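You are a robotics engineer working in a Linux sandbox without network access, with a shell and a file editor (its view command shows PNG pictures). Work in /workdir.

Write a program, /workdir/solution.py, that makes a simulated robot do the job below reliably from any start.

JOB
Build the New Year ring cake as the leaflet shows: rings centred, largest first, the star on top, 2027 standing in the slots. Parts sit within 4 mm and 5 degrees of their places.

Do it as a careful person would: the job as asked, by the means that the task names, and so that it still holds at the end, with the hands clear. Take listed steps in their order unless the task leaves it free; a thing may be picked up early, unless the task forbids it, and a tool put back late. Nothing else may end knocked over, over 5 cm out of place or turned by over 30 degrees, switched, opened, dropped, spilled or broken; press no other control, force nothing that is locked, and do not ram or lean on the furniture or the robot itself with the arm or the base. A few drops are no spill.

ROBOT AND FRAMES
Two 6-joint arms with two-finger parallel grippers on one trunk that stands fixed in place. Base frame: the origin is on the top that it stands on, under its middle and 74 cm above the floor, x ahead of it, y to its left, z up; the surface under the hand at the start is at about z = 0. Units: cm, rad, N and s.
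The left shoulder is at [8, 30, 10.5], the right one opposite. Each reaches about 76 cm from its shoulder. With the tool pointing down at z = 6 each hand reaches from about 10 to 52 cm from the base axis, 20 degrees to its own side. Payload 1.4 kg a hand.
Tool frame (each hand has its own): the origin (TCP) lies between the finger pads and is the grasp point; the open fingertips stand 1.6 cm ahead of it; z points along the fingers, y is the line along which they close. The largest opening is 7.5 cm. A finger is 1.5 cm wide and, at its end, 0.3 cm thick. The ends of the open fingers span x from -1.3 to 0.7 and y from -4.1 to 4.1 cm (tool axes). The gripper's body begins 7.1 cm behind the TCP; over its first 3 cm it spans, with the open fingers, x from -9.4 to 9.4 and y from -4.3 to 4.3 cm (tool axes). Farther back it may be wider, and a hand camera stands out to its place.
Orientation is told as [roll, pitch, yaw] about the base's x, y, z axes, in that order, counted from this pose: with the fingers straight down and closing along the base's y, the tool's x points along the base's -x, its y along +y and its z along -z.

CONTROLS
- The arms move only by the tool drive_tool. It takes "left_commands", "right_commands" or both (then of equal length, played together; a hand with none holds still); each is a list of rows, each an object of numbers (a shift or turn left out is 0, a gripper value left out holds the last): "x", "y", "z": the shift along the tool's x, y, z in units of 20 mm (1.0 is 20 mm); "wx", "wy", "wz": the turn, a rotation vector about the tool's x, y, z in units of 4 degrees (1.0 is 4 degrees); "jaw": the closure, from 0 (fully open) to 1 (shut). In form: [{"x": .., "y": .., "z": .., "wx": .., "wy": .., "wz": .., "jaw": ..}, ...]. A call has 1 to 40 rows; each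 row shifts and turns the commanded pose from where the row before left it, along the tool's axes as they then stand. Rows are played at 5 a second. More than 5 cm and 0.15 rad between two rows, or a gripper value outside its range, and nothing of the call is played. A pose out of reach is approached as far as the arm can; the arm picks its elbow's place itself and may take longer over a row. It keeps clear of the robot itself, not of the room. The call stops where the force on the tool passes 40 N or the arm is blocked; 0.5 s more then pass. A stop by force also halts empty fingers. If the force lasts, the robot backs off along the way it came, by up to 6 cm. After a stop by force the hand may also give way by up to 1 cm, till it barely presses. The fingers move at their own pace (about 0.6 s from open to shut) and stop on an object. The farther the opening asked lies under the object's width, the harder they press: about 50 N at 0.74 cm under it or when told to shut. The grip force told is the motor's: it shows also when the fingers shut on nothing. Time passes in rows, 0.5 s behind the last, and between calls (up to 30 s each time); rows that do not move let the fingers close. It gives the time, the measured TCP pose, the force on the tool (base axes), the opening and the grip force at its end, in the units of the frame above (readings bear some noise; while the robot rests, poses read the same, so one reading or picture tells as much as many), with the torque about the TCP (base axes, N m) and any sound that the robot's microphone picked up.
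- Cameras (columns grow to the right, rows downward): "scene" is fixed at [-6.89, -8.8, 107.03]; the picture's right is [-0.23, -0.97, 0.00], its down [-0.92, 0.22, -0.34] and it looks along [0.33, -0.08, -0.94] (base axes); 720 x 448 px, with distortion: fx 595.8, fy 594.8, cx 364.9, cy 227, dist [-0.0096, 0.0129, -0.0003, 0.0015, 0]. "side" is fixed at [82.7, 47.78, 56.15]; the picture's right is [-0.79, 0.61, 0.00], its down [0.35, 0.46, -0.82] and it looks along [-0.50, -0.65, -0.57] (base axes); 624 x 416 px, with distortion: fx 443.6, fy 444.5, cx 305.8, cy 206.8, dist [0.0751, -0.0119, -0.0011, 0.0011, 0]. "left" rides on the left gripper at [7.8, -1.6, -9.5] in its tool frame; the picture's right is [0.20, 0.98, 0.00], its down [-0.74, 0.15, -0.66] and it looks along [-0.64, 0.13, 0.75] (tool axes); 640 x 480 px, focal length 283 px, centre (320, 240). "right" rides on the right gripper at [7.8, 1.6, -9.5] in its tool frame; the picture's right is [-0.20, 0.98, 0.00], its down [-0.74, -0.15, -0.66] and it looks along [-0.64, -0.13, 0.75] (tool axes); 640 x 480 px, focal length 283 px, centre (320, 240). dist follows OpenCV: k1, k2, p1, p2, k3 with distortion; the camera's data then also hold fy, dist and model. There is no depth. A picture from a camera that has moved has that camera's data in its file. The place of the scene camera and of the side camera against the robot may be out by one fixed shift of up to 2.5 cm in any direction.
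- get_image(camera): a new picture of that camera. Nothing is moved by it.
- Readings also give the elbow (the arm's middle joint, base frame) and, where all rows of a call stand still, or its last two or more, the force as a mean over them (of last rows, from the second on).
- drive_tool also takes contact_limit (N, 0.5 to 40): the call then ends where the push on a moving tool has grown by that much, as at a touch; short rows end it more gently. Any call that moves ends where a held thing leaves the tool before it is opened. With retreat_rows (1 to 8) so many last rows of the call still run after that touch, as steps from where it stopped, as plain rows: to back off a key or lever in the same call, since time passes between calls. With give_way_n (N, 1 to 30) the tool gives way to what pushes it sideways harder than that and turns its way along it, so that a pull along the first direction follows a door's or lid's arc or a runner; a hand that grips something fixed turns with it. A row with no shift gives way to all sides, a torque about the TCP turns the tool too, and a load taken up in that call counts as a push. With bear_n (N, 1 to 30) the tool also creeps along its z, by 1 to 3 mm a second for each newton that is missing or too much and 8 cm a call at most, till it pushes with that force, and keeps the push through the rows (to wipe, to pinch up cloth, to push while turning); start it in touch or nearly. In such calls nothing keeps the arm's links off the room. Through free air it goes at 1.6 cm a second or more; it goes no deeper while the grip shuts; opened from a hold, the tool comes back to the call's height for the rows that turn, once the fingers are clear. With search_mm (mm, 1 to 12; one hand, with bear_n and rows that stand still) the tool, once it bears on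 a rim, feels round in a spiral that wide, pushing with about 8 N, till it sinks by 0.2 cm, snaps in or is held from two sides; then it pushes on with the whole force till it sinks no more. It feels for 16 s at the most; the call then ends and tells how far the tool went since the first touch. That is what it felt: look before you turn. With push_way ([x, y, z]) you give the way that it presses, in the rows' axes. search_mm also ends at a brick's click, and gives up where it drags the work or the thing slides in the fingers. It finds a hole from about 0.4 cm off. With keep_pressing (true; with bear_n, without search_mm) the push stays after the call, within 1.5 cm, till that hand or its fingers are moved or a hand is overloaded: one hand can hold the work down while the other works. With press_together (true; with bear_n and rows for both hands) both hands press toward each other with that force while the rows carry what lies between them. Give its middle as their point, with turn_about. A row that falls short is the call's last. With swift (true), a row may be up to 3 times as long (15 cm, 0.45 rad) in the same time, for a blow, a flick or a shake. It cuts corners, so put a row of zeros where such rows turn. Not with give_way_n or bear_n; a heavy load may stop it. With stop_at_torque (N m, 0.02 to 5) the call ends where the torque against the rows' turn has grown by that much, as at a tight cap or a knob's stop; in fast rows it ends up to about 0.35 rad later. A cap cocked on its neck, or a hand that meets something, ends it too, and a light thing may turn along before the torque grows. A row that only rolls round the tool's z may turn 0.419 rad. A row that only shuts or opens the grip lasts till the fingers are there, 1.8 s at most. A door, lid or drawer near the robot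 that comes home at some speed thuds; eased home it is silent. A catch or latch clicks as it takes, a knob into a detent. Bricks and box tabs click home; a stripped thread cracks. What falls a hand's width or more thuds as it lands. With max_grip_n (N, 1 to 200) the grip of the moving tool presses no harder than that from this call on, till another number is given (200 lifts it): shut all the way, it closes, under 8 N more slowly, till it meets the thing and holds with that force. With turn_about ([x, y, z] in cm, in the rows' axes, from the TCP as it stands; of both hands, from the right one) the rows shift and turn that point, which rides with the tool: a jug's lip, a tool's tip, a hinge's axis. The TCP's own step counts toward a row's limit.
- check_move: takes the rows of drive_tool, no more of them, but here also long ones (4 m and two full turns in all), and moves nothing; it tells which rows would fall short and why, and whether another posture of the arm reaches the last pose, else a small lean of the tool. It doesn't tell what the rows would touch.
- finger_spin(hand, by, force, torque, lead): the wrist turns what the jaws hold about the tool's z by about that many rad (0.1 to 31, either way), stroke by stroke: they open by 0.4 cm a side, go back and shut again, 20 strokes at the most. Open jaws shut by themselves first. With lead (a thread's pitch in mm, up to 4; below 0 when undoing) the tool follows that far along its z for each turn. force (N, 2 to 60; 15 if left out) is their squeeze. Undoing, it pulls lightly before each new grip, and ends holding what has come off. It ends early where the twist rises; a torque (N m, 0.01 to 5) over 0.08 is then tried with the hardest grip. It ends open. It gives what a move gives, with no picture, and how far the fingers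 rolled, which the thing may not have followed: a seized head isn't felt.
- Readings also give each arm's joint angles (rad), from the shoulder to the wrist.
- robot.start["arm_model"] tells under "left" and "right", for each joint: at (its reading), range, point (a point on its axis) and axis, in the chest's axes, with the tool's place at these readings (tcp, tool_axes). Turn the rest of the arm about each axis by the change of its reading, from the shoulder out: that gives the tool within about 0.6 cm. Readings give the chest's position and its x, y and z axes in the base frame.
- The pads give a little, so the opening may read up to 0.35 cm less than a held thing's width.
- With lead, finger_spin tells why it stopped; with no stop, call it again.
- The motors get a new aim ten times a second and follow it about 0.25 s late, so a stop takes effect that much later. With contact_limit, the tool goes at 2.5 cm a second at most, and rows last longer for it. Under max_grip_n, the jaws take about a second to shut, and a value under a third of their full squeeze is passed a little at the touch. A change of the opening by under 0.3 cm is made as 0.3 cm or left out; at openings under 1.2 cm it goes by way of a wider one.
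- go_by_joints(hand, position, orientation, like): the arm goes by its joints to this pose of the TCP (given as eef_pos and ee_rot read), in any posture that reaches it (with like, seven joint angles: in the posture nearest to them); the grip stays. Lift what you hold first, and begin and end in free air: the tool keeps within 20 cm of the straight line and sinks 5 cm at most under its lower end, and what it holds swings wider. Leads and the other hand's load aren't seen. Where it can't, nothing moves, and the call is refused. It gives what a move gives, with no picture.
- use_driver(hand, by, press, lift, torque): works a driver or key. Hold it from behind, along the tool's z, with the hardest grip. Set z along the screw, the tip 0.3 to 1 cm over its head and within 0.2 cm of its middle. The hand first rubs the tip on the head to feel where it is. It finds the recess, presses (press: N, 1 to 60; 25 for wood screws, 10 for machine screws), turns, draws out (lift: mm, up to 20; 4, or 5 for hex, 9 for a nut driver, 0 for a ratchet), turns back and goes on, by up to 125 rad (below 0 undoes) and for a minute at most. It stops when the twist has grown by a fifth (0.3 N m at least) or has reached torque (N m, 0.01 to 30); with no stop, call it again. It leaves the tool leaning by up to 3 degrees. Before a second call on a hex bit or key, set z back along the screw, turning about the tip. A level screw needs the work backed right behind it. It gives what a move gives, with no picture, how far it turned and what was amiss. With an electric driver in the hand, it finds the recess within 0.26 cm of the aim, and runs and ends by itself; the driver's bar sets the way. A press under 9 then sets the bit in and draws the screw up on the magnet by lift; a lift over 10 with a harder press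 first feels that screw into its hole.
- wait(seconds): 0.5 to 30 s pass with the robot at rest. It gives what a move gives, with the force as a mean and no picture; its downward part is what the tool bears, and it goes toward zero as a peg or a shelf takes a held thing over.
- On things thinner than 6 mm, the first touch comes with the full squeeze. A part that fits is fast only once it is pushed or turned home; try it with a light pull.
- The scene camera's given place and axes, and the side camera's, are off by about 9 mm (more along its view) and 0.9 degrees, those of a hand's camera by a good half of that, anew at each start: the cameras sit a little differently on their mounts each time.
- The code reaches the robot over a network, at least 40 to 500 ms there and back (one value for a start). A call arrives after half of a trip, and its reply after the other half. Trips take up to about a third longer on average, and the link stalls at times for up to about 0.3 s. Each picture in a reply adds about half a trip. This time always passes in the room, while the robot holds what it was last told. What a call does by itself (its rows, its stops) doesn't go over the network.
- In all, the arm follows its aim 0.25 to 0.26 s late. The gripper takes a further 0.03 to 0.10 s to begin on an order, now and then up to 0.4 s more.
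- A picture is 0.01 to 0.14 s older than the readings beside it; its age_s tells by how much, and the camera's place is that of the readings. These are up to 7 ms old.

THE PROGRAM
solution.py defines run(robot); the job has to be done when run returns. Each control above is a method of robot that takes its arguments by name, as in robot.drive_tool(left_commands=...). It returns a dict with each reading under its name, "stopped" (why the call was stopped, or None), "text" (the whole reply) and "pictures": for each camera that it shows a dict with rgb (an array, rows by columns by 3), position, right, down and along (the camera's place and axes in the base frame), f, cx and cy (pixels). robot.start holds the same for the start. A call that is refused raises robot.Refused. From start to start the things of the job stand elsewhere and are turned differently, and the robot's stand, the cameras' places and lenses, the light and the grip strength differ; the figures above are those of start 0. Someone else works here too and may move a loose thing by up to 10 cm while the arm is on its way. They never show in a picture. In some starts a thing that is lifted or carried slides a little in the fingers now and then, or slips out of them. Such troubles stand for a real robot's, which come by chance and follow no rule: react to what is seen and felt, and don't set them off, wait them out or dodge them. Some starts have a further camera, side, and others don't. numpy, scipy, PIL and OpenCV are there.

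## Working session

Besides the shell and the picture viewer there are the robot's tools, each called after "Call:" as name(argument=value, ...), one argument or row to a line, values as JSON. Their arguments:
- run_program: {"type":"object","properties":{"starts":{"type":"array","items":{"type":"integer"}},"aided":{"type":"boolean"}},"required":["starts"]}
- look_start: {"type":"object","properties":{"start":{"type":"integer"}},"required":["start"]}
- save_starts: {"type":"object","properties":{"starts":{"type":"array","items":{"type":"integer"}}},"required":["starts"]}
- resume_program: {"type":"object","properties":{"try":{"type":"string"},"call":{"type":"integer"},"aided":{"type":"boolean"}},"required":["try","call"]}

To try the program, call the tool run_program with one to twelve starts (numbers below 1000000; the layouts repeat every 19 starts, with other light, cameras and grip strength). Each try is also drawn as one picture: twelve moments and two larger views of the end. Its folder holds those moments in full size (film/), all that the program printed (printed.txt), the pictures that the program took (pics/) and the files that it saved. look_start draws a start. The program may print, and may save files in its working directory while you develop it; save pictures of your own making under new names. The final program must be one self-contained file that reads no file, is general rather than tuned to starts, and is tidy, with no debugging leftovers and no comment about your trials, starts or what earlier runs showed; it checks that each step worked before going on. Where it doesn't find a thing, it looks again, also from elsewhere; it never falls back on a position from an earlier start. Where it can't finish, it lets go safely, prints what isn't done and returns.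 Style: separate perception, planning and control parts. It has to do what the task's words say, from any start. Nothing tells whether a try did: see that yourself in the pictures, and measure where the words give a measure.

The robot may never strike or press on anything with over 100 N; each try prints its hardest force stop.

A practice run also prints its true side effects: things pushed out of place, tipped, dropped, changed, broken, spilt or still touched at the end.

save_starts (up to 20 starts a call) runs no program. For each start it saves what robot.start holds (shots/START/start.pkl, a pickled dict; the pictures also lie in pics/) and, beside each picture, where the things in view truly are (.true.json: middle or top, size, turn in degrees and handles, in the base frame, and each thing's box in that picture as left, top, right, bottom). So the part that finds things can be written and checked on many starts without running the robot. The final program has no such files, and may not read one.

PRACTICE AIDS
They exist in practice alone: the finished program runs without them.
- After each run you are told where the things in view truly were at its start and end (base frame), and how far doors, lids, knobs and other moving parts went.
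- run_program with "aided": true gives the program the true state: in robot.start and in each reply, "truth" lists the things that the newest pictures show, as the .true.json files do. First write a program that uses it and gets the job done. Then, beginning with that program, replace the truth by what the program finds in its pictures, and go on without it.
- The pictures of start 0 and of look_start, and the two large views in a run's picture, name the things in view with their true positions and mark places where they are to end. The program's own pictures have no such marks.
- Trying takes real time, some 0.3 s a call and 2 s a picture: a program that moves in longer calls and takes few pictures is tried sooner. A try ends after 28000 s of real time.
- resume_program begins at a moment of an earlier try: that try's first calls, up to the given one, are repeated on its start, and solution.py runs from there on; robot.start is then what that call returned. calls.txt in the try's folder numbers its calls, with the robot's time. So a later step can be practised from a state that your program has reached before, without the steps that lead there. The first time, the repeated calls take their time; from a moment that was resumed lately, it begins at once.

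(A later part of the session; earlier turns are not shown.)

```bash
cd /workdir; ls runs; for r in 006 007 008 009 010 011 012; do for d in runs/${r}_*; do echo == $d; head -c 2600 $d/trace.txt; done; done
```

```text
002_start2
003_start0
004_start11
004_start2
004_start3
005_start16
006_start4
007_start16
007_start5
008_start16
009_start0
009_start17
009_start5
009_start8
010_start5
010_start8
011_start5
011_start8
012_start5
013_start5
014_start5
== runs/006_start4
go [ 42. -24.  12.] [-0.  -0.3  0.3]
T 1.6 real 1.1 [ 42.   -24.18  11.52] [-0.002 -0.281  0.283] [6.4, -0.6, 2.2] 7.5 0.0 None
T 2.5 real 0.6 [ 42.   -24.18  11.52] [ 0.    -0.281  0.283] [4.6, 1.0, 1.2] 7.5 0.0 None
T 3.5 real 0.8 [ 42.42 -24.09  11.71] [-0.007 -0.304  0.286] [2.3, -0.5, -0.2] 7.5 0.0 None
T 4.6 real 0.7 [ 42.42 -24.21  11.73] [-0.011 -0.304  0.284] [1.6, -0.3, 0.5] 7.5 0.1 None
T 5.6 real 0.7 [ 42.43 -24.27  11.76] [-0.012 -0.304  0.29 ] [5.7, 1.2, 1.2] 7.5 0.0 None
T 6.6 real 1.1 [ 42.35 -24.28  11.78] [-0.012 -0.304  0.29 ] [3.0, -0.2, 0.8] 7.5 0.1 None
T 7.7 real 0.8 [ 42.12 -24.4   11.45] [-0.011 -0.293  0.293] [3.5, 0.8, 1.4] 7.5 0.1 None
T 8.8 real 0.7 [ 41.9  -24.28  11.18] [-0.01  -0.288  0.3  ] [3.6, 0.9, 1.1] 7.5 0.0 None
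T 9.8 real 0.7 [ 41.99 -24.29  11.32] [-0.007 -0.29   0.29 ] [-5.0, -0.4, -3.2] 7.5 0.2 None
T 10.8 real 0.7 [ 42.01 -24.34  11.43] [-0.005 -0.291  0.282] [1.8, -0.4, -0.2] 7.5 0.0 None
T 11.9 real 1.0 [ 42.05 -24.78  11.46] [-0.004 -0.29   0.265] [2.9, 1.1, 1.6] 7.5 0.0 None
T 12.9 real 0.7 [ 41.85 -24.66  11.15] [-0.002 -0.281  0.269] [-2.3, -0.3, 0.5] 7.5 0.1 None
T 13.9 real 0.7 [ 41.83 -24.62  11.12] [-0.003 -0.281  0.272] [-2.1, -0.6, -1.4] 7.5 0.2 None
T 15.0 real 0.7 [ 41.81 -24.89  11.12] [-0.009 -0.281  0.272] [4.5, 1.5, -0.3] 7.5 0.1 None
T 16.0 real 0.7 [ 41.83 -24.94  11.13] [-0.003 -0.281  0.267] [-2.8, 0.4, -3.0] 7.5 0.0 None
T 17.1 real 1.0 [ 41.83 -24.85  11.14] [-0.005 -0.283  0.271] [0.1, -0.5, -1.2] 7.5 0.2 None
T 18.1 real 0.7 [ 42.09 -24.92  11.46] [-0.012 -0.291  0.271] [-1.4, 0.4, -1.9] 7.5 0.1 None
T 19.1 real 0.7 [ 42.19 -24.53  11.62] [-0.014 -0.298  0.283] [3.6, 0.0, 0.9] 7.5 0.1 None
T 20.2 real 0.7 [ 42.24 -24.39  11.64] [-0.005 -0.302  0.281] [-3.3, -0.2, -3.3] 7.5 0.0 None
T 21.2 real 0.7 [ 41.92 -24.4   11.59] [-0.005 -0.288  0.286] [-2.9, -1.4, -2.1] 7.5 0.0 None
T 22.2 real 1.0 [ 41.92 -23.95  11.61] [-0.01  -0.293  0.318] [4.5, -0.2, 1.7] 7.5 0.2 None
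T 23.3 real 0.7 [ 41.74 -23.85  11.63] [-0.009 -0.286  0.319] [-2.8, -1.1, -3.8] 7.5 0.0 None
T 24.3 real 0.7 [ 41.71 -23.95  11.68] [-0.012 -0.283  0.323] [-0.6, -0.3, -2.3] 7.5 0.1 None
T 25.4 real 0.7 [ 42.06 -23.95  12.16] [-0.012 -0.299  0.316] [-1.8, -0.6, -1.6] 7.5 0.0 None
T 26.4 real 0.6 [ 42.06 -23.97  12.18] [-0.021 -0.299  0.321] [1.6, -0.6, -0.6] 7.5 0.1 None
T 27.4 real 0.9 [ 42.04 -23.84  12.35] [-0.021 -0.304  0.323] [1.6, -0.6, -1.1] 7.5 0.1 None
T 28.5 real 0.7 [ 42.02 -24.01  12.34] [-0.017 -0.303  0.308] [-0.1, 0.9, -2.2] 7.5 0.0 None
T 29.7 real 0.8 [ 42.23 -24.38  12.47] [-0.016 -0.309  0.295] [-2.2, 1.== runs/007_start16
anchor [ -0.94 -17.95  -6.17   8.13  -0.01   0.03]
anchor [  1.   -14.37 -11.19   9.58   1.99   0.02]
cal 0.9574468085106383 [ 8.07  2.12 -9.68] [0.81, 0.78, 0.88, 0.91, 0.9, 0.86, 1.0, 0.82, 0.99] [ 0.84 -0.06] [-0.18  0.18  0.47  1.45 -0.54 -1.77]
touch 0 1 tip z 1.71 cmd 1.56 [-5.0, -0.7, -0.2]
touch 0 2 tip z 1.69 cmd 1.36 [-3.1, -0.5, -0.9]
touch 0 3 tip z 1.61 cmd 1.16 [3.3, -0.3, 1.7]
touch 0 4 tip z 1.32 cmd 0.96 [9.2, 0.7, 2.4]
touch 0 5 tip z 1.16 cmd 0.76 [3.1, -0.1, 2.1]
touch 0 6 tip z 1.03 cmd 0.56 [1.6, 0.1, 1.9]
touch 0 7 tip z 0.93 cmd 0.36 [-2.2, -0.4, 2.3]
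touch 0 8 tip z 0.93 cmd 0.16 [-2.2, -0.3, 1.7]
touch -0.4 1 tip z 1.49 cmd 1.46 [1.1, 0.7, 2.8]
touch -0.4 2 tip z 1.33 cmd 1.26 [0.4, -0.7, 2.3]
touch -0.4 3 tip z 1.14 cmd 1.06 [0.0, 0.1, 3.0]
touch -0.4 4 tip z 1.0 cmd 0.86 [-0.8, 0.9, 4.7]
touch -0.4 5 tip z 0.99 cmd 0.66 [-0.4, -0.2, 4.2]
touch -0.4 6 tip z 0.99 cmd 0.46 [3.3, 0.2, 4.8]
touch -0.4 7 tip z 0.97 cmd 0.26 [3.5, 0.3, 7.3]
touch -0.4 8 tip z 0.95 cmd 0.06 [2.0, 0.2, 7.5]
the 16.0 cm ring cost 0.96 pitch 0.1 [0.95 0.8  1.09 1.16 1.61 0.43] [0.05 0.5  1.56 0.98 1.58 0.05]
   back 76.4 [28.0, 13.0, 1.1] 0 [0.4, 1.8] w 3.04 0.0 [-0.57  0.59  1.13]
   near 78.7 [28.0, 13.0, 1.1] 0 [0.4, 1.8] w 3.04 0.1 [ 0.05 -0.6   1.21]
   settled 79.6 [28.0, 13.0, 1.1] 0 [0.4, 1.8] w 3.04 0.1 [-0.41 -0.6   0.04]
   down 81.3 [28.0, 13.0, 1.1] 0 [0.4, 1.8] w 3.04 0.0 [-0.91 -1.22 -1.42]
   shut 83.1 [28.5, 13.2, 1.1] 0 [0.4, 1.8] w 1.28 22.7 
   lift 85.0 [28.7, 12.8, 3.0] 15 [-0.5, 6.6] w 1.28 4.1 [ 0.83 -2.14 -2.38]
   over 89.7 [44.9, -21.5, 3.1] 9 [0.6, 5.6] w 1.25 1.3 [ 2.08 -4.55 -1.91]
   low 93.4 [44.7, -21.1, 2.2] 3 [0.9, 3.5] w 1.12 3.4 [ 0.    0.16 -0.  ]
   put 94.8 [44.7, -21.0, 1.9] 0 [1.2, 2.6] w 1.12 3.7 [-0.18  0.16 -0.4 ]
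   open 96.2 [44.7, -21.0, 1.9] 0 [1.2, 2.6] w 3.02 0.1 
   away 99.8 [44.7, -21.0, 1.9] 0 [1.2, 2.6] w 3.02 0.0 
   goal [ 44. -21.   1.]
the 14.8 cm ring cost 0.93 pitch 0.1 [-0.66  0.75  1.18  1.16  1.66  1.02] [0.05 0.42 1.62 1.01 1.6  0.31]
   back 104.8 [49.7, -55.8, 1.1] 0 [0.4, 1.8] w 3.02 0.0 [ 0.96 -1.8   0.53]
   near 106.8 [49.7, -55.8, 1.1] 0 [0.4, 1.8] w 3.02 0.1 [-0.15  0.77 -8.13]
   settled 110.9 [49.7, -55.8, 1.1] 0 [0.4, 1.8] w 3.02 0.2 [-0.11 -0.16 -3.15]
   down 112.3 [49.7, -55.8, 1.1] 0 [0.4, 1.8] w 3.02 0.0 [-0.14 -0.75  0.11]
   shut 114.8 [49.8, -56.1, 1.1] 0 [0.4, 1.8] w 1.26 2.0 
   lift 116.7 [49.5, -56.1, 2.9] 17 [-0.1, 6.0] w 1.3 4.6 [ 0.27  2.05 -2.45]
== runs/007_start5
anchor [  1.5  -15.11  -8.61  10.74  -0.93   0.46]
anchor [ -1.87 -12.57 -14.29  12.92   1.67  -1.84]
cal 0.9893617021276596 [ 8.16  1.01 -9.51] [0.94, 0.81, 0.89, 0.91, 0.96, 0.87, 1.0, 0.85, 0.94] [0.24 0.28] [-0.01  0.3   0.7   0.55  0.46 -3.19]
touch 0 1 tip z 1.7 cmd 1.56 [-4.3, -0.5, -2.4]
touch 0 2 tip z 1.68 cmd 1.36 [-8.1, -1.1, -1.3]
touch 0 3 tip z 1.7 cmd 1.16 [7.3, 0.3, 1.7]
touch 0 4 tip z 1.56 cmd 0.96 [4.2, 0.0, 0.8]
touch 0 5 tip z 1.25 cmd 0.76 [12.1, 0.8, 1.5]
touch 0 6 tip z 1.2 cmd 0.56 [3.8, 0.5, 1.3]
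touch 0 7 tip z 1.02 cmd 0.36 [5.2, 1.1, 1.0]
touch 0 8 tip z 0.95 cmd 0.16 [6.1, 0.2, 3.2]
touch -0.4 1 tip z 1.69 cmd 1.46 [-3.5, 0.5, 0.2]
touch -0.4 2 tip z 1.47 cmd 1.26 [-7.9, 0.8, -0.2]
touch -0.4 3 tip z 1.36 cmd 1.06 [-0.8, -0.3, 2.2]
touch -0.4 4 tip z 1.38 cmd 0.86 [-0.8, 0.6, 1.9]
touch -0.4 5 tip z 1.23 cmd 0.66 [-0.2, 0.9, 2.6]
touch -0.4 6 tip z 1.01 cmd 0.46 [0.2, -0.2, 4.7]
touch -0.4 7 tip z 1.0 cmd 0.26 [2.2, 0.4, 4.2]
touch -0.4 8 tip z 0.98 cmd 0.06 [3.3, 0.0, 6.2]
the 16.0 cm ring cost 0.99 pitch 0.1 [0.92 0.74 1.2  1.12 1.63 0.62] [0.04 0.52 1.52 0.99 1.57 0.04]
   back 81.4 [29.1, 12.5, 1.1] 0 [0.4, 1.8] w 3.02 0.0 [ 1.62 -1.68  2.84]
   near 83.8 [29.1, 12.5, 1.1] 0 [0.4, 1.8] w 3.02 0.0 [-0.69 -0.04 -3.26]
   settled 85.8 [29.1, 12.5, 1.1] 0 [0.4, 1.8] w 3.02 0.0 [ 0.23  0.28 -0.65]
   down 87.6 [29.1, 12.5, 1.1] 0 [0.4, 1.8] w 3.02 0.1 [ 0.2   0.94 -0.96]
   shut 90.1 [29.0, 12.5, 1.2] 1 [0.4, 2.0] w 1.32 3.4 
   lift 92.1 [28.8, 12.2, 3.0] 14 [0.0, 6.0] w 1.32 3.2 [ 0.81  0.19 -3.06]
== runs/008_start16
cal 0.9574468085106383 [ 8.06  2.12 -9.68] [0.8, 0.72, 0.84, 0.91, 0.88, 0.85, 1.0, 0.82, 0.96] [ 0.8  -0.04] [-0.25  0.23  0.67  1.41 -0.54 -1.81]
force 5 tip 0.5938119498712615
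   shut 59.5 [28.5, 13.1, 1.1] [16.0, 16.0, 1.4] tilt 0 [0.4, 1.8] w 1.26 7.5 [0.69, 0.89, 0.26]
   wait 60.6 [28.5, 13.0, 1.1] [16.0, 16.0, 1.4] tilt 0 [0.4, 1.8] w 1.22 4.1 [0.32, 1.22, 0.18]
   wait 61.7 [28.5, 13.0, 1.1] [16.0, 16.0, 1.4] tilt 0 [0.4, 1.8] w 1.2 3.4 [0.78, 1.23, 0.31]
   wait 62.7 [28.5, 13.0, 1.1] [16.0, 16.0, 1.4] tilt 0 [0.4, 1.8] w 1.1 17.4 [-0.84, -0.21, 0.02]
   lift 64.3 [28.5, 13.0, 2.5] [16.0, 16.0, 1.4] tilt 4 [1.0, 3.9] w 1.09 4.8 [-0.84, -0.21, 0.02]
   wait 68.9 [28.5, 13.0, 2.5] [16.0, 16.0, 1.4] tilt 4 [1.0, 4.0] w 1.09 5.9 [-2.98, -4.21, -2.99]
   open 71.5 [28.5, 13.0, 1.1] [16.0, 16.0, 1.4] tilt 0 [0.4, 1.8] w 2.98 0.0 [0.89, 0.45, 1.62]
force 6.5 tip 0.9865273841612976
   shut 90.7 [14.6, 10.2, 1.4] [16.0, 16.0, 1.4] tilt 2 [0.3, 2.5] w 1.36 3.6 [1.09, 3.87, 3.94]
   wait 91.8 [14.6, 10.2, 1.4] [16.0, 16.0, 1.4] tilt 2 [0.3, 2.5] w 1.34 2.2 [0.94, 3.27, 3.49]
   wait 92.8 [14.6, 10.2, 1.4] [16.0, 16.0, 1.4] tilt 2 [0.3, 2.5] w 1.34 2.8 [1.08, 3.46, 3.4]
   wait 93.9 [14.6, 10.2, 1.4] [16.0, 16.0, 1.4] tilt 2 [0.3, 2.5] w 1.34 2.4 [0.74, 3.05, 3.46]
   lift 95.5 [14.3, 9.9, 2.0] [16.0, 16.0, 1.4] tilt 5 [0.4, 3.7] w 1.34 2.7 [0.74, 3.05, 3.46]
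   wait 100.1 [14.3, 9.9, 2.1] [16.0, 16.0, 1.4] tilt 5 [0.4, 3.7] w 1.31 4.2 [-2.28, -5.72, -2.3]
   open 103.1 [14.5, 9.9, 1.5] [16.0, 16.0, 1.4] tilt 3 [0.3, 2.6] w 2.99 0.0 [0.79, 1.63, 0.64]
force 8 tip 0.6811283800261383
   shut 118.1 [14.4, 9.9, 1.4] [16.0, 16.0, 1.4] tilt 3 [0.3, 2.6] w 1.41 8.7 [-0.02, -0.29, 1.41]
   wait 119.2 [14.4, 9.9, 1.4] [16.0, 16.0, 1.4] tilt 2 [0.3, 2.6] w 1.33 5.0 [-0.82, -1.87, 1.22]
   wait 120.3 [14.5, 9.8, 1.4] [16.0, 16.0, 1.4] tilt 2 [0.3, 2.6] w 1.25 4.7 [0.12, 0.15, 1.89]
   wait 121.3 [14.5, 9.8, 1.4] [16.0, 16.0, 1.4] tilt 2 [0.3, 2.6] w 1.25 4.7 [-0.09, -0.19, 1.96]
   lift 122.9 [14.8, 9.8, 2.3] [16.0, 16.0, 1.4] tilt 4 [1.0, 3.7] w 1.26 4.9 [-0.09, -0.19, 1.96]
   wait 127.5 [14.9, 9.8, 2.3] [16.0, 16.0, 1.4] tilt 4 [0.9, 3.7] w 1.25 4.5 [-0.01, 0.54, -3.06]
   open 130.1 [14.7, 9.9, 1.4] [16.0, 16.0, 1.4] tilt 2 [0.3, 2.6] w 2.94 0.0 [1.98, 4.14, 3.2]
force 12 tip 0.7038355077794298
   shut 143.1 [14.7, 10.1, 1.4] [16.0, 16.0, 1.4] tilt 2 [0.3, 2.6] w 1.38 7.4 [-1.16, -2.02, 0.01]
   wait 144.2 [14.8, 10.0, 1.4] [16.0, 16.0, 1.4] tilt 2 [0.3, 2.6] w 1.22 9.1 [-1.47, -2.66, 0.1]
   wait 145.2 [14.8, 10.0, 1.4] [16.0, 16.0, 1.4] tilt 2 [0.3, 2.5] w 1.18== runs/009_start0
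cal 0.9574468085106383 [ 8.43  1.8  -9.82] [0.93, 0.82, 0.87, 0.9, 0.86, 0.87, 1.0, 0.85, 0.96] [ 0.99 -0.31] [-0.36 -0.28  0.45  1.56 -0.85  2.91]
ring 0 (1.15, 200) dz -0.06 1.29/7 1.22/4 1.22/3 1.20/3 1.20/3 up 1.22/4 T8 1.22/2 T8 1.22/3 T8 1.22/3 T8 1.20/3
ring 2 (0, 4) dz -0.16 1.29/3 1.27/3 1.27/2 1.27/2 1.27/2 up 1.29/3 T7 1.27/2 T7 1.27/2 T7 1.27/2 T7 1.15/3
ring 1 (0, 7) dz 0.01 1.45/5 1.36/3 1.33/5 1.31/4 1.31/4 up 1.31/5 T7 1.29/4 T7 1.29/4 T7 1.29/4 T7 1.29/4
ring 3 (1.05, 200) dz -0.10 1.27/12 1.17/7 1.15/7 1.15/6 1.15/6 up 1.15/6 T1 1.15/6 T0 1.15/5 T0 1.15/6 T0 1.15/5
ring 4 (0, 5) dz 0.10 1.33/5 1.29/12 1.24/3 1.24/2 1.22/2 up 1.22/3 T3 1.22/3 T3 1.22/3 T3 1.22/3 T3 1.22/2
== runs/009_start17
cal 0.9680851063829787 [ 7.99  1.94 -9.39] [0.89, 0.74, 0.8, 0.94, 0.9, 0.88, 1.0, 0.89, 0.89] [-0.69  0.09] [-0.14 -0.08 -0.44 -1.52  0.03 -1.35]
ring 0 (1.15, 200) dz 0.07 1.38/11 1.28/6 1.26/5 1.24/5 1.24/5 up 1.26/6 T7 1.26/6 T7 1.26/6 T7 1.26/6 T9 1.24/5
ring 2 (0, 4) dz -0.19 1.33/5 1.29/2 1.21/3 1.21/2 1.21/3 up 1.22/4 T9 1.22/3 T9 1.22/3 T9 1.22/3 T9 1.21/2
ring 1 (0, 7) dz -0.21 1.29/7 1.22/5 1.09/3 1.09/6 1.09/6 up 1.09/6 T2 1.09/6 T2 1.09/5 T2 1.09/6 T2 1.09/6
ring 3 (1.05, 200) dz -0.21 1.26/15 1.16/5 1.16/6 1.17/6 1.17/6 up 1.16/5 T2 1.16/5 T2 1.16/6 T3 1.16/6 T3 1.16/5
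ring 4 (0, 5) dz -0.06 1.53/3 1.45/2 1.45/2 1.45/2 1.45/2 up 1.46/3 T7 1.45/2 T11 1.45/2 T11 1.45/2 T12 1.36/2
== runs/009_start5
cal 0.9893617021276596 [ 8.16  1.02 -9.5 ] [0.99, 0.84, 0.93, 0.91, 0.92, 0.86, 1.0, 0.86, 0.94] [0.34 0.28] [ 0.02  0.02  0.33  0.67  0.47 -3.16]
ring 0 (0, 4) dz 0.08 1.32/5 1.27/3 1.16/3 1.16/4 1.16/3 up 1.19/4 T8 1.19/4 T8 1.19/4 T8 1.19/4 T8 1.16/3
the right arm was stopped: stopped in row 5 (right hand): the held thing left the tool; the commanded pose is now the measured one
ring 2 (0, 7) dz -0.04 1.27/3 1.24/2 1.24/2 1.24/2 1.24/2
ring 1 (1.05, 200) dz -0.11 1.24/12 1.13/7 1.13/5 1.13/5 1.13/6 up 1.13/5 T3 1.13/5 T3 1.13/5 T3 1.13/6 T3 1.13/5
ring 3 (0, 5) dz -0.20 1.35/7 1.30/4 1.27/4 1.16/29 1.19/4 up 1.19/4 T3 1.19/5 T4 1.19/5 T4 1.19/4 T4 1.19/4
the right arm was stopped: stopped in row 1 (right hand): the held thing left the tool; the commanded pose is now the measured one
ring 4 (1.25, 200) dz -0.07 1.43/8 1.30/6 1.24/0 1.24/0 1.24/0
== runs/009_start8
cal 0.9680851063829787 [ 7.63  1.84 -9.41] [0.99, 0.84, 0.92, 0.94, 0.93, 0.89, 0.83, 0.99, 0.99] [0.31 0.07] [-0.13  0.36  0.74  0.79  0.14 -0.91]
ring 0 (0.95, 200) dz 0.37 1.18/19 1.09/16 1.09/10 1.09/10 1.09/10 up 1.09/9 T1 1.06/10 T1 1.06/9 T1 1.06/9 T1 1.06/10
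ring 2 (0, 6) dz 0.10 1.29/6 1.26/4 1.12/4 1.15/4 1.15/5 up 1.15/5 T1 1.15/6 T1 1.15/5 T1 1.15/5 T1 1.15/5
the right arm was stopped: stopped in row 1 (right hand): the held thing left the tool; the commanded pose is now the measured one
ring 1 (1.15, 200) dz -0.03 1.29/13 1.20/9 0.98/50 1.15/1 1.15/1
ring 3 (0, 4) dz -0.21 1.51/3 1.43/3 1.43/2 1.43/2 1.43/2 up 1.43/3 T6 1.43/3 T10 1.43/3 T10 1.43/3 T10 1.34/3
ring 4 (0, 7) dz 0.12 1.46/6 1.37/3 1.34/4 1.34/4 1.34/4 up 1.34/4 T0 1.34/4 T0 1.34/4 T0 1.34/4 T0 1.34/4
== runs/010_start5
cal 0.9893617021276596 [ 8.16  1.01 -9.51] [0.99, 0.84, 0.94, 0.91, 0.96, 0.88, 1.0, 0.86, 0.93] [0.33 0.3 ] [-0.02  0.09  0.63  0.6   0.45 -3.18]
['time: 55.7', 'right_ft_force: [5.0, 6.9, -0.6]', 'right_mean force: [0.41, 0.52, -0.69]', 'right_torque: [-0.04, 0.1, 0.02]', 'right_gripper_width: 1.3', 'right_grip_force: 4.5', "right joints allow a turn about the tool's z of: [1.396, -2.793]"]
0 (1.05, 6) 1.8 1.30/4  1.22/3  1.22/3  1.22/2  1.22/2  1.22/2  1.22/2  1.22/2 
0 (1.05, 6) 2.4 1.22/2  1.22/2  1.22/2  1.22/2  1.22/2  1.22/2  1.22/2  1.22/2 
0 (1.05, 6) 2.3 1.22/2  1.22/2  1.22/3  1.22/2  1.22/2  1.22/2  1.22/2  1.22/2 
0 (1.05, 7) 2.4 1.19/4  1.16/4  1.16/3  1.16/3  1.16/3  1.16/4  1.16/3  1.16/4 
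0 (1.05, 7) 2.4 1.05/56 0.81/60 0.81/60 0.81/59 0.81/60 0.81/60 0.81/60 0.81/60
0 (1.05, 7) 1.6 1.11/6  1.05/3  1.05/2  1.03/3  1.03/2  1.03/2  1.03/2  1.03/2 
0 (1.05, 8) 1.6 1.11/5  1.08/3  1.05/2  1.05/2  1.05/2  1.05/2  1.05/1  1.05/1 
0 (1.05, 8) 1.7 1.11/3  1.08/2  1.08/2  1.08/1  1.08/1  1.08/1  1.08/1  1.08/1 
0 (1.05, 8) 1.6 1.08/8  1.03/4  1.00/4  1.00/3  1.00/3  1.00/4  1.00/3  1.00/3 
2 (0, 6) 2.5 1.27/3  1.27/2  1.27/3  1.27/2  1.27/3  1.27/2  1.27/3  1.27/2 
2 (0, 6) 1.6 1.35/6  1.32/16 1.24/3  1.24/3  1.24/4  1.24/4  1.24/3  1.24/3 
2 (0, 6) 1.6 1.40/4  1.35/4  1.35/2  1.32/2  1.24/2  1.27/3  1.27/3  1.27/3 
2 (0.8, 6) 1.6 1.38/7  1.32/4  1.27/3  1.27/3  1.27/3  1.27/3  1.27/3  1.27/3 
2 (0.8, 6) 2.1 1.30/3  1.27/3  1.27/2  1.27/2  1.27/3  1.27/3  1.27/3  1.27/3 
2 (0.8, 6) 2.3 1.30/3  1.27/3  1.27/3  1.27/2  1.27/3  1.27/2  1.27/3  1.27/2 
2 (0.8, 7) 2.3 1.30/4  1.27/3  1.27/3  1.27/3  1.27/2  1.27/2  1.27/2  1.27/2 
2 (0.8, 7) 2.1 1.24/5  1.24/4  1.24/4  1.24/4  1.24/4  1.24/4  1.24/3  1.24/4 
2 (0.8, 7) 2.1 1.30/3  1.27/3  1.27/2  1.27/2  1.27/2  1.27/2  1.27/2  1.27/2 
1 (1.1, 8) 1.6 1.30/7  1.11/5  1.08/0  1.08/1  1.08/1  1.08/0  1.08/0  1.08/0 
1 (1.1, 8) 2.2 1.27/0  1.13/0  1.13/0  1.13/0  1.13/0  1.13/0  1.16/0  1.16/0 
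1 (1.1, 8) 1.9 1.08/2  1.08/2  1.05/1  1.05/1  1.05/1  1.05/1  1.05/1  1.05/1 
1 (1.1, 10) 2.1 1.27/0  1.27/0  1.27/0  1.27/0  1.11/0  1.11/0  1.11/0  1.11/0 
1 (1.1, 10) 1.4 1.11/0  1.11/0  1.11/0  1.11/0  1.11/0  1.11/0  1.11/0  1.11/0 
1 (1.1, 10) 2.2 1.08/4  1.05/2  1.05/1  1.05/1  1.05/2  1.05/1  1.05/2  1.05/1 
1 (1.05, 10) 1.6 1.13/0  1.13/0  1.13/0  1.13/0  1.13/0  1.13/0  1.13/0  1.13/0 
1 (1.05, 10) 1.4 1.13/0  1.13/0  1.13/0  1.13/0  1.13/0  1.13/0  1.13/0  1.13/0 
1 (1.05, 10) 1.6 1.08/4  1.08/2  1.05/1  1.05/2  1.05/1  1.05/1  1.05/1  1.05/1 
== runs/010_start8
cal 0.9680851063829787 [ 7.64  1.83 -9.41] [0.99, 0.84, 0.91, 0.93, 0.93, 0.89, 0.85, 0.99, 0.99] [0.29 0.05] [-0.16  0.33  0.89  0.89  0.14 -0.89]
['time: 59.1', 'right_ft_force: [0.5, 3.8, 7.0]', 'right_mean force: [0.33, 3.47, 7.1]', 'right_torque: [-0.21, 0.06, -0.04]', 'right_gripper_width: 1.43', 'right_grip_force: 2.5', "right joints allow a turn about the tool's z of: [2.269, -1.745]"]
0 (1.05, 6) 2.5 1.43/2  1.43/3  1.43/3  1.43/3  1.43/3  1.43/2  1.43/2  1.43/3 
0 (1.05, 6) 1.6 1.43/6  1.40/4  1.34/3  1.34/3  1.34/3  1.34/3  1.34/3  1.34/3 
0 (1.05, 6) 1.6 1.46/6  1.37/17 1.37/3  1.37/2  1.37/3  1.37/2  1.37/3  1.37/3 
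0 (1.05, 7) 1.6 1.43/7  1.34/4  1.29/6  1.29/5  1.29/5  1.29/6  1.29/5  1.29/5 
0 (1.05, 7) 2.2 1.37/4  1.37/3  1.37/3  1.37/3  1.34/2  1.34/3  1.34/4  1.34/4 
0 (1.05, 7) 1.6 1.43/6  1.34/3  1.34/4  1.34/4  1.34/4  1.34/4  1.34/4  1.34/3 
0 (1.05, 8) 1.6 1.46/6  1.34/7  1.29/6  1.29/5  1.29/5  1.29/5  1.29/5  1.29/5 
0 (1.05, 8) 2.1 1.34/6  1.34/5  1.32/4  1.32/4  1.32/4  1.32/4  1.26/8  1.26/7 
0 (1.05, 8) 1.6 1.46/5  1.34/6  1.34/4  1.32/4  1.32/4  1.32/4  1.32/4  1.32/4 
2 (0, 6) 2.0 1.29/6  1.23/4  1.12/2  1.15/4  1.15/4  1.15/6  1.15/5  1.15/5 
2 (0, 6) 1.5 1.34/4  1.23/4  1.23/4  1.20/3  1.20/3  1.20/3  1.20/3  1.20/3 
2 (0, 6) 2.5 1.23/3  1.23/2  1.23/2  1.23/2  1.23/2  1.23/3  1.23/2  1.23/2 
2 (0.8, 6) 2.3 1.23/5  1.20/4  1.18/3  1.18/3  1.18/3  1.18/3  1.18/4  1.18/3 
2 (0.8, 6) 2.3 1.20/5  1.18/4  1.18/4  1.18/3  1.18/4  1.18/4  1.18/3  1.18/3 
2 (0.8, 6) 2.1 1.26/2  1.26/2  1.23/2  1.23/2  1.23/3  1.20/4  1.20/2  1.20/3 
2 (0.8, 7) 2.4 1.23/4  1.20/3  1.20/3  1.18/4  1.18/4  1.18/3  1.18/4  1.18/4 
2 (0.8, 7) 2.3 1.23/4  1.20/4  1.20/3  1.20/2  1.18/4  1.18/4  1.18/4  1.18/4 
2 (0.8, 7) 2.3 1.23/4  1.20/3  1.20/3  1.20/3  1.18/4  1.18/4  1.18/4  1.18/4 
1 (1.1, 8) 2.0 1.34/8  1.29/5  1.26/5  0.95/49 1.76/3  1.09/0  1.09/0  1.09/1 
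1 (1.1, 8) 2.1 1.12/0  1.12/0  1.12/0  1.12/0  1.12/0  1.12/0  1.12/0  1.12/0 
1 (1.1, 8) 1.6 1.09/2  1.06/1  1.06/1  1.04/2  1.04/1  1.04/1  1.04/1  1.04/1 
1 (1.1, 10) 2.1 1.34/0  1.34/0  1.65/0  1.62/0  1.34/0  1.29/0  1.29/0  1.60/0 
1 (1.1, 10) 1.6 1.09/0  1.09/0  1.09/1  1.09/0  1.09/1  1.09/0  1.09/0  1.09/0 
1 (1.1, 10) 1.3 1.12/0  1.12/0  1.12/0  1.12/0  1.12/0  1.12/0  1.12/0  1.12/0 
1 (1.05, 10) 1.3 1.12/0  1.12/0  1.12/0  1.12/0  1.12/0  1.12/0  1.12/0  1.12/0 
1 (1.05, 10) 1.4 1.12/0  1.12/0  1.12/0  1.12/0  1.12/0  1.12/0  1.12/0  1.12/0 
1 (1.05, 10) 1.4 1.12/0  1.12/0  1.12/0  1.12/0  1.12/0  1.12/0  1.12/0  1.12/0 
== runs/011_start5
cal 0.9893617021276596 [ 8.16  1.02 -9.5 ] [1.0, 0.84, 0.96, 0.91, 0.93, 0.87, 1.0, 0.86, 0.92] [0.33 0.31] [-0.08  0.04  0.42  0.65  0.39 -3.23]
0 pitch 0.1 tip 0.42 dz 0.12 
    [6] 1.30/6  1.27/3  1.16/3  1.16/3  
    [7] 1.16/3  1.16/4  1.16/4  1.16/3  
    [7] 1.16/3  1.16/3  1.16/3  1.16/3  
    [7.9] 1.16/3  1.16/3  1.16/3  1.16/3  
    [7.9] 1.16/3  1.16/3  1.16/3  1.16/4  
    up 1.19/5  T9 1.19/4  T10 1.19/4  T10 1.19/4  T10 1.13/5 
0 pitch 0.1 tip 0.46 dz 0.19 
    [7.9] 1.30/5  1.22/5  1.19/3  1.19/6  
    [7.9] 1.16/5  1.16/5  1.16/4  1.16/4  
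    [7.9] 1.16/4  1.16/4  1.16/4  1.16/3  
    up 1.19/5  T9 1.16/4  T9 1.16/5  T9 1.16/5  T9 1.16/4 
0 pitch 0.1 tip 0.50 dz 0.12 
    [8] 1.19/5  1.19/5  1.19/3  1.19/4  
    [8] 1.19/3  1.19/3  1.19/3  1.19/3  
    [8] 1.19/4  1.19/3  1.16/3  1.16/4  
    up 1.19/3  T10 1.19/4  T10 1.19/3  T10 1.19/4  T10 1.16/4 
2 pitch 0.2 tip 0.35 dz -0.08 
    [7] 1.35/5  1.24/5  1.22/5  1.22/4  
    [5] 1.22/4  1.22/5  1.22/4  1.22/4  
    [7] 1.22/4  1.22/5  1.22/4  1.22/5  
    [5] 1.22/4  1.22/4  1.22/4  1.22/5  
    [7] 1.22/4  1.22/4  1.22/4  1.22/4  
    up 1.22/5  T9 1.22/5  T8 1.22/4  T8 1.22/4  T8 1.22/4 
2 pitch 0.2 tip 0.41 dz -0.13 
    [8] 1.05/6  1.05/6  1.05/7  1.05/7  
    [8] 1.05/6  1.05/7  1.05/7  1.05/7  
    up 1.05/6  T1 1.05/6  T1 1.05/7  T1 1.05/7  T1 1.05/7 
2 pitch 0.2 tip 0.28 dz -0.55 
    [9] 1.16/7  1.13/5  1.13/5  1.13/5  
    [9] 1.13/5  1.13/5  1.13/5  1.13/5  
    up 1.16/6  T11 1.13/6  T14 1.13/5  T14 1.13/5  T14 1.08/9 
1 pitch 0.1 tip 0.34 dz -0.13 
    [7.9] 1.27/7  1.11/2  1.11/5  1.11/6  
    [1] 1.11/6  1.11/6  1.11/6  1.11/6  
    [7.9] 1.11/7  1.11/6  1.11/6  1.11/6  
    [1] 1.11/6  1.11/6  1.11/6  1.11/6  
    [7.9] 1.11/6  1.11/6  1.11/6  1.11/6  
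    up 1.11/5  T2 1.11/6  T2 1.11/6  T2 1.11/6  T2 1.11/6 
1 pitch 0.1 tip 0.23 dz -0.15 
    [8] 1.30/5  1.24/4  1.22/5  1.19/3  
    [8] 1.19/4  1.19/3  1.19/3  1.19/3  
    up 1.22/5  T7 1.19/5  T9 1.19/4  T9 1.19/5  T9 1.16/4 
1 pitch 0.1 tip 0.27 dz -0.10 
    [5] 1.27/7  1.22/3  1.16/22 1.08/4  
    [8] 1.08/5  1.08/5  1.08/5  1.08/5  
    [9] 1.08/5  1.08/6  1.08/5  1.08/5  
    up 1.08/5  T3 1.08/5  T3 1.08/5  T3 1.08/5  T3 1.08/5 
3 pitch 0.2 tip 0.34 dz -0.19 
    [9] 1.35/9  1.30/6  1.19/7  1.19/7  
    up 1.19/6  T1 1.19/7  T2 1.19/7  T2 1.19/7  T2 1.19/7 
3 pitch 0.2 tip 0.43 dz -0.18 
    [10] 1.35/9  1.19/7  1.19/7  1.19/7  
    up 1.19/7  T1 1.19/6  T1 1.19/7  T1 1.19/6  T1 1.19/8 
3 pitch 0.2 tip 0.34 dz -0.18 
    [10] 1.38/7  1.27/6  1.24/5  1.19/8  
    [6] 1.19/8  1.16/8  1.16/8  1.16/8  
    up 1.16/7== runs/011_start8
cal 0.9680851063829787 [ 7.63  1.84 -9.41] [0.99, 0.85, 0.91, 0.93, 0.93, 0.91, 0.84, 0.99, 1.0] [0.3  0.08] [-0.21  0.33  0.58  0.77  0.12 -0.94]
0 pitch 0.1 tip 0.92 dz 0.42 
    [6] 1.43/3  1.43/3  1.43/3  1.43/3  
    [7] 1.43/5  1.40/4  1.40/4  1.40/3  
    [7] 1.40/3  1.40/4  1.40/3  1.40/3  
    [7.9] 1.34/7  1.32/6  1.32/6  1.32/5  
    [7.9] 1.32/6  1.32/5  1.32/5  1.32/6  
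    up 1.29/5  T2 1.29/5  T3 1.29/4  T3 1.29/5  T3 1.29/5 
0 pitch 0.1 tip 0.90 dz 0.37 
    [7.9] 1.37/8  1.32/6  1.26/22 1.23/7  
    [7.9] 1.23/6  1.23/7  1.23/7  1.23/6  
    [7.9] 1.23/6  1.23/6  1.23/6  1.23/6  
    up 1.20/5  T2 1.20/6  T3 1.20/5  T3 1.20/6  T3 1.20/6 
0 pitch 0.1 tip 0.97 dz 0.38 
    [8] 1.29/7  1.18/15 1.09/7  1.09/6  
    [8] 1.09/7  1.09/6  1.09/7  1.09/6  
    [8] 1.09/6  1.09/6  1.09/7  1.09/8  
    up 1.09/7  T1 1.09/6  T1 1.09/6  T1 1.09/7  T1 1.09/6 
2 pitch 0.2 tip 0.43 dz 0.13 
    [7] 1.32/4  1.23/5  1.23/4  1.20/4  
    [5] 1.20/4  1.20/4  1.20/3  1.20/3  
    [7] 1.20/4  1.20/4  1.20/4  1.20/4  
    [5] 1.20/3  1.20/3  1.20/3  1.20/3  
    [7] 1.20/3  1.20/4  1.20/4  1.20/3  
    up 1.20/4  T2 1.20/4  T3 1.20/4  T3 1.20/3  T3 1.18/4 
2 pitch 0.2 tip 0.41 dz 0.13 
    [8] 1.32/6  1.20/7  1.18/5  1.18/4  
    [8] 1.15/5  1.15/5  1.15/4  1.15/5  
    up 1.15/4  T1 1.15/4  T2 1.15/4  T2 1.15/5  T2 1.15/4 
2 pitch 0.2 tip 0.44 dz 0.10 
    [9] 1.20/5  1.15/8  1.12/6  1.12/6  
    [9] 1.12/6  1.12/6  1.12/6  1.12/6  
    up 1.12/6  T1 1.12/6  T1 1.12/6  T1 1.12/6  T1 1.12/7 
1 pitch 0.2 tip 0.33 dz -0.04 
    [7.9] 1.46/5  1.34/5  1.32/4  1.32/4  
    [1] 1.32/5  1.32/4  1.32/4  1.32/4  
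    [7.9] 1.32/4  1.32/4  1.32/4  1.32/4  
    [1] 1.32/4  1.32/4  1.32/4  1.32/4  
    [7.9] 1.32/4  1.32/4  1.32/4  1.32/4  
    up 1.32/5  T3 1.32/4  T4 1.32/5  T4 1.32/5  T4 1.32/4 
1 pitch 0.2 tip 0.30 dz -0.01 
    [8] 1.43/6  1.34/7  1.29/5  1.29/4  
    [8] 1.29/5  1.29/4  1.29/5  1.29/4  
    up 1.29/5  T3 1.29/5  T3 1.29/4  T3 1.29/4  T3 1.29/4 
1 pitch 0.2 tip 0.30 dz -0.02 
    [5] 1.40/2  1.40/2  1.40/3  1.40/2  
    [8] 1.34/7  1.32/5  1.32/5  1.29/5  
    [9] 1.29/5  1.29/9  1.26/8  1.26/8  
    up 1.23/7  T1 1.23/6  T1 1.23/7  T1 1.23/7  T1 1.23/7 
3 pitch 0.2 tip 0.38 dz -0.17 
    [9] 1.46/7  1.37/7  1.34/5  1.29/8  
    up 1.26/7  T1 1.26/7  T1 1.26/7  T1 1.26/7  T1 1.26/7 
3 pitch 0.2 tip 0.38 dz -0.17 
    [10] 1.37/8  1.32/10 1.26/7  1.23/6  
    up 1.23/5  T1 1.20/9  T1 1.20/8  T1 1.18/8  T1 1.18/8 
3 pitch 0.2 tip 0.37 dz -0.17 
    [10] 1.26/10 1.18/6  1.04/8  1.04/8  
    [6] 1.04/8  1.04/8  1.04/8  1.06/9  
    up 1.04/8  T1 1.04/8  == runs/012_start5
cal 0.9787234042553191 [ 8.16  1.02 -9.51] [1.0, 0.84, 0.93, 0.91, 0.99, 0.88, 1.0, 0.87, 0.93] [0.33 0.3 ] [ 0.03  0.02 -0.1   0.65  0.5  -3.21]
0 pitch 0.30 L 2.2 cost 1.0 dz 0.20 [6] 1.32/6  1.27/4  1.19/4  1.19/4   up 1.22/6  T9 1.19/4  T9 1.19/4  T9 1.16/3 
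0 pitch 0.45 L 2.7 cost 1.3 dz 0.20 [6] 1.40/8  1.35/5  1.32/3  1.27/3   up 1.27/3  T8 1.27/4  T8 1.27/3  T8 1.27/4 
0 pitch 0.60 L 3.7 cost 2.1 dz 0.15 [6] 1.73/5  1.62/2  1.65/3  1.65/4   up 1.27/5  T5 1.11/6  T6 1.11/6  T6 1.13/7 
0 pitch -0.60 L 1.2 cost 0.6 dz 0.22 [6] 1.43/6  1.32/3  1.35/3  1.32/2   up 1.24/3  T8 1.24/4  T8 1.24/4  T8 1.24/3 
0 pitch 0.45 L 2.7 cost 1.3 dz 0.19 [4] 1.46/4  1.46/3  1.46/3  1.46/2   up 1.38/4  T8 1.38/3  T8 1.38/3  T8 1.32/4 
1 pitch 0.30 L 2.2 cost 1.0 dz -0.14 [5] 1.43/4  1.38/3  1.32/3  1.32/2   up 1.24/3  T7 1.24/3  T7 1.24/2  T7 1.13/5 
1 pitch 0.45 L 2.7 cost 1.3 dz -0.01 [5] 1.43/7  1.38/5  1.35/4  1.30/3   up 1.30/3  T8 1.30/3  T8 1.30/2  T8 1.30/3 
1 pitch 0.60 L 3.7 cost 2.1 dz 0.05 [5] 1.76/3  1.73/3  1.73/2  1.65/3  the right arm was stopped: stopped in row 4 (right hand): the held thing left the tool; the commanded pose is now the measured one
```

```bash
cd /workdir; cat dev/t5.py dev/t6.py; grep -E "shut|^ring" runs/014_start5/trace.txt | cut -c1-170; cat runs/014_start5/calls.txt | sed -n 100,130p | cut -c1-200
```

```text
def main(robot):
    L, a, board, parts = prelude(robot)
    plan = {0: [(6, 7, 7, 7.9, 7.9), (7.9, 7.9, 7.9), (8, 8, 8)], 2: [(7, 5, 7, 5, 7), (8, 8), (9, 9)], 1: [(7.9, 1, 7.9, 1, 7.9), (8, 8), (5, 8, 9)], 3: [(9,), (10,), (10, 6)]}
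    for i, modes in plan.items():
        p = parts[i]
        t = plan_transfer(a, p, p.goal(board), surround(board, parts, p)); rel = inverse(shift(*origin(p.pose))) @ t.take
        a.travel(plan_route(a, a.solve(standing_back(t.take)), surround(board, parts), p.opening), opening=p.opening)
        for seq in modes:
            p.pose = shift(*LAST['truth'][p.i]['centre'][:2], .4)
            P = locate_ring(a, p, 'before'); T = lifted(shift(*origin(P)[:2], .4) @ rel, -.35)
            a.line(lifted(T, 1.8)); a.settle(lifted(T, 1.8), .15); a.line(T, learn=False); a.settle(T, .12, 2)
            S = ['pitch %.1f tip %.2f dz %.2f' % (tilt_of(T @ FINGERS_DOWN), apply(a.tool, FINGER['tip'])[2], P[2, 3] - .4)]
            def st(): S.append('%.2f/%-2.0f' % (a.opening, LAST['right_grip_force']))
            def tl(): S.append('T%d' % LAST['truth'][p.i]['tilt'])
            try:
                for force in seq:
                    S.append('\n    [%g]' % force); a.set_opening(0, max_grip_n=force); st()
                    for n in range(3): a.note(robot.wait(seconds=0.5)); st()
                a.line(lifted(T, 2.6)); S.append('\n    up'); st(); tl()
                for n in range(3): a.note(robot.wait(seconds=2)); st(); tl()
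                snap(a, 'lift', part=p.i)
                a.line(lifted(T, .1), learn=False); st()
            except Trouble as e: S.append(str(e))
            tr(i, ' '.join(S))
            a.set_opening(2.8); a.note(robot.wait(seconds=1.0))
            a.line(lifted(T)); a.line(standing_back(T))
        snap(a, 'after', part=p.i)
def chord_grasp(y, pitch, low=0.1, level=0.8):
    T = turn('y', pitch) @ FINGERS_DOWN
    P = apply(T, np.array([FINGER[n] for n in ('knee', 'nail', 'tip', 'heel', 'back')]) * (1, 0, 1))
    k = P[:, 2].argmin(); z0 = P[k, 2]; h = z0 - low + level
    xs = [np.interp(h, Q[:, 2], Q[:, 0]) for Q in (P[k::-1], P[k:])]
    return shift(-np.mean(xs), y, low - z0) @ T, abs(xs[0] - xs[1])
def main(robot):
    L, a, board, parts = prelude(robot)
    plan = {0: [(.3, 6), (.45, 6), (.6, 6), (-.6, 6), (.45, 4)], 1: [(.3, 5), (.45, 5), (.6, 5)]}
    for i, modes in plan.items():
        p = parts[i]
        for pitch, force in modes:
            p.pose = shift(*LAST['truth'][p.i]['centre'][:2], .4)
            G = np.array([chord_grasp(s * (p.radius - .9), pitch)[0] for s in (-1, 1)])
            sv = globals()['CLUTTER_TOP']; globals()['CLUTTER_TOP'] = 1.0
            tools, cost = handling_cost(a, p, p.pose, G, surround(board, parts, p)); globals()['CLUTTER_TOP'] = sv
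            if not np.isfinite(cost.min()): tr(i, pitch, 'infeasible'); continue
            take = tools[cost.argmin()]; rel = inverse(p.pose) @ take
            a.travel(plan_route(a, a.solve(standing_back(take)), surround(board, parts), p.opening), opening=p.opening)
            P = locate_ring(a, p, 'before'); T = shift(*origin(P)) @ rel
            a.line(lifted(T, 1.8)); a.settle(lifted(T, 1.8), .15); a.line(T, learn=False); a.settle(T, .12, 2)
            S = ['pitch %.2f L %.1f cost %.1f dz %.2f' % (pitch, chord_grasp(0, pitch)[1], cost.min(), P[2, 3] - .4)]
            def st(): S.append('%.2f/%-2.0f' % (a.opening, LAST['right_grip_force']))
            def tl(): S.append('T%d' % LAST['truth'][p.i]['tilt'])
            try:
                S.append('[%g]' % force); a.set_opening(0, max_grip_n=force); st()
                for n in range(3): a.note(robot.wait(seconds=0.5)); st()
                a.line(lifted(T, 2.6)); S.append(' up'); st(); tl()
                for n in range(2): a.note(robot.wait(seconds=2)); st(); tl()
                snap(a, 'lift', part=p.i)
                a.line(lifted(T, .1), learn=False); st()
            except Trouble as e: S.append(str(e))
            tr(i, ' '.join(S))
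            a.set_opening(2.8); a.note(robot.wait(seconds=1.0))
            a.line(lifted(T)); a.line(standing_back(T))
        snap(a, 'after', part=p.i)
ring 0 cost 2.5 pitch 0.3 swing 65 yaws [-135.  150.  180.]
    shut 1.22/6  [-14.2  34.2] T0 z0.5 | lower  | fit 0.76/153 s 0.86 roll -0 err [0.   0.05 0.26]
ring 1 cost 4.5 pitch 0.3 swing 60 yaws [135. 165. 180.]
    shut 1.22/5  [ -2.3 -36.7] T0 z0.4 | lower [ 0.7 -0.2] T0 z1.2 | fit 0.78/152 s 0.86 roll 0 err [-0.16  0.05 -0.01]
ring 2 cost 2.2 pitch 0.3 swing 53 yaws [-150. -180.  180.]
    shut 1.30/4  [ 1.6 22.7] T0 z0.4 | lower [-0.3  0.1] T0 z2.6 | fit 0.82/150 s 0.87 roll 0 err [-0.09  0.04  0.14]
ring 3 cost 1.6 pitch 0.2 swing 42 yaws [ 135. -180.  180.]
    shut 1.24/6  [-14.4 -23.1] T1 z0.5 | lower [-0.1  0. ] T0 z4.0 | fit 0.81/136 s 0.84 roll 1 err [-0.23 -0.07 -0.24]
ring 4 cost 1.6 pitch 0.2 swing 20 yaws [ 120. -165.  180.]
    shut 1.03/35 [-21.2 -37.3] T0 z0.4 | lower [0.2 0.1] T0 z5.4 | fit 0.91/139 s 0.76 roll 0 err [-0.35  0.01  0.04]
ring 5 cost 8.3 pitch 0.7 swing 0 yaws [ -90. -165.  180.]
    shut 1.32/4  [ 4.1 37.5] T1 z0.5 | lower [0.6 0.2] T0 z6.8 | fit 0.84/120 s 0.89 roll -0 err [0.21 0.26 0.02]
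ring 6 cost 1.9 pitch 0.3 swing 0 yaws [45.  0.  0.]
    shut 0.78/24 [-14.8  33.5] T0 z0.4 | lower [0.2 0.2] T0 z8.2 | fit 0.92/121 s 0.62 roll 1 err [-0.17 -0.04  0.3 ]
ring 7 cost 9.7 pitch 0.3 swing 0 yaws [-150. -150.  180.]
    shut 1.40/3  [ -2.2 -36.9] T0 z0.4 | lower [0.1 0. ] T113 z8.7 | fit 0.91/107 s 0.88 roll 2 err [-0.25 -0.15  0.05]
ring 8 cost 2.4 pitch 0.4 swing 0 yaws [30. 15.  0.]
    shut 5.37/5  [ 1.7 22.6] T0 z0.4 | lower [-1.1  2.7] T48 z10.6 | fit 0.77/98 s 0.86 roll 1 err [ 0.15  0.12 -0.1 ]
ring 9 cost 3.8 pitch 0.4 swing 0 yaws [ 0. 15.  0.]
    shut 4.40/4  [-14.2 -23.1] T0 z0.4 | lower [ 0.5 -1.6] T104 z4.6 | fit 0.83/88 s 0.85 roll -0 err [-0.4  -0.07 -0.07]
100 159.2 s drive_tool
101 160.2 s drive_tool
102 161.3 s drive_tool
103 162.3 s drive_tool
104 162.4 s get_image
105 164.2 s drive_tool
106 165.2 s drive_tool
107 167.8 s drive_tool
108 169.9 s wait
109 170.0 s get_image
110 174.4 s drive_tool
111 176.2 s drive_tool
112 176.4 s get_image
113 180.8 s drive_tool
114 180.9 s get_image
115 186.5 s drive_tool
116 186.6 s get_image
117 188.4 s drive_tool
118 189.5 s drive_tool
119 190.5 s drive_tool
120 191.6 s drive_tool
121 191.7 s get_image
122 192.0 s get_image
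123 193.2 s drive_tool
124 194.8 s drive_tool
125 196.8 s drive_tool
126 197.0 s get_image
127 201.8 s drive_tool
128 202.0 s get_image
129 205.5 s drive_tool
130 205.6 s get_image
```

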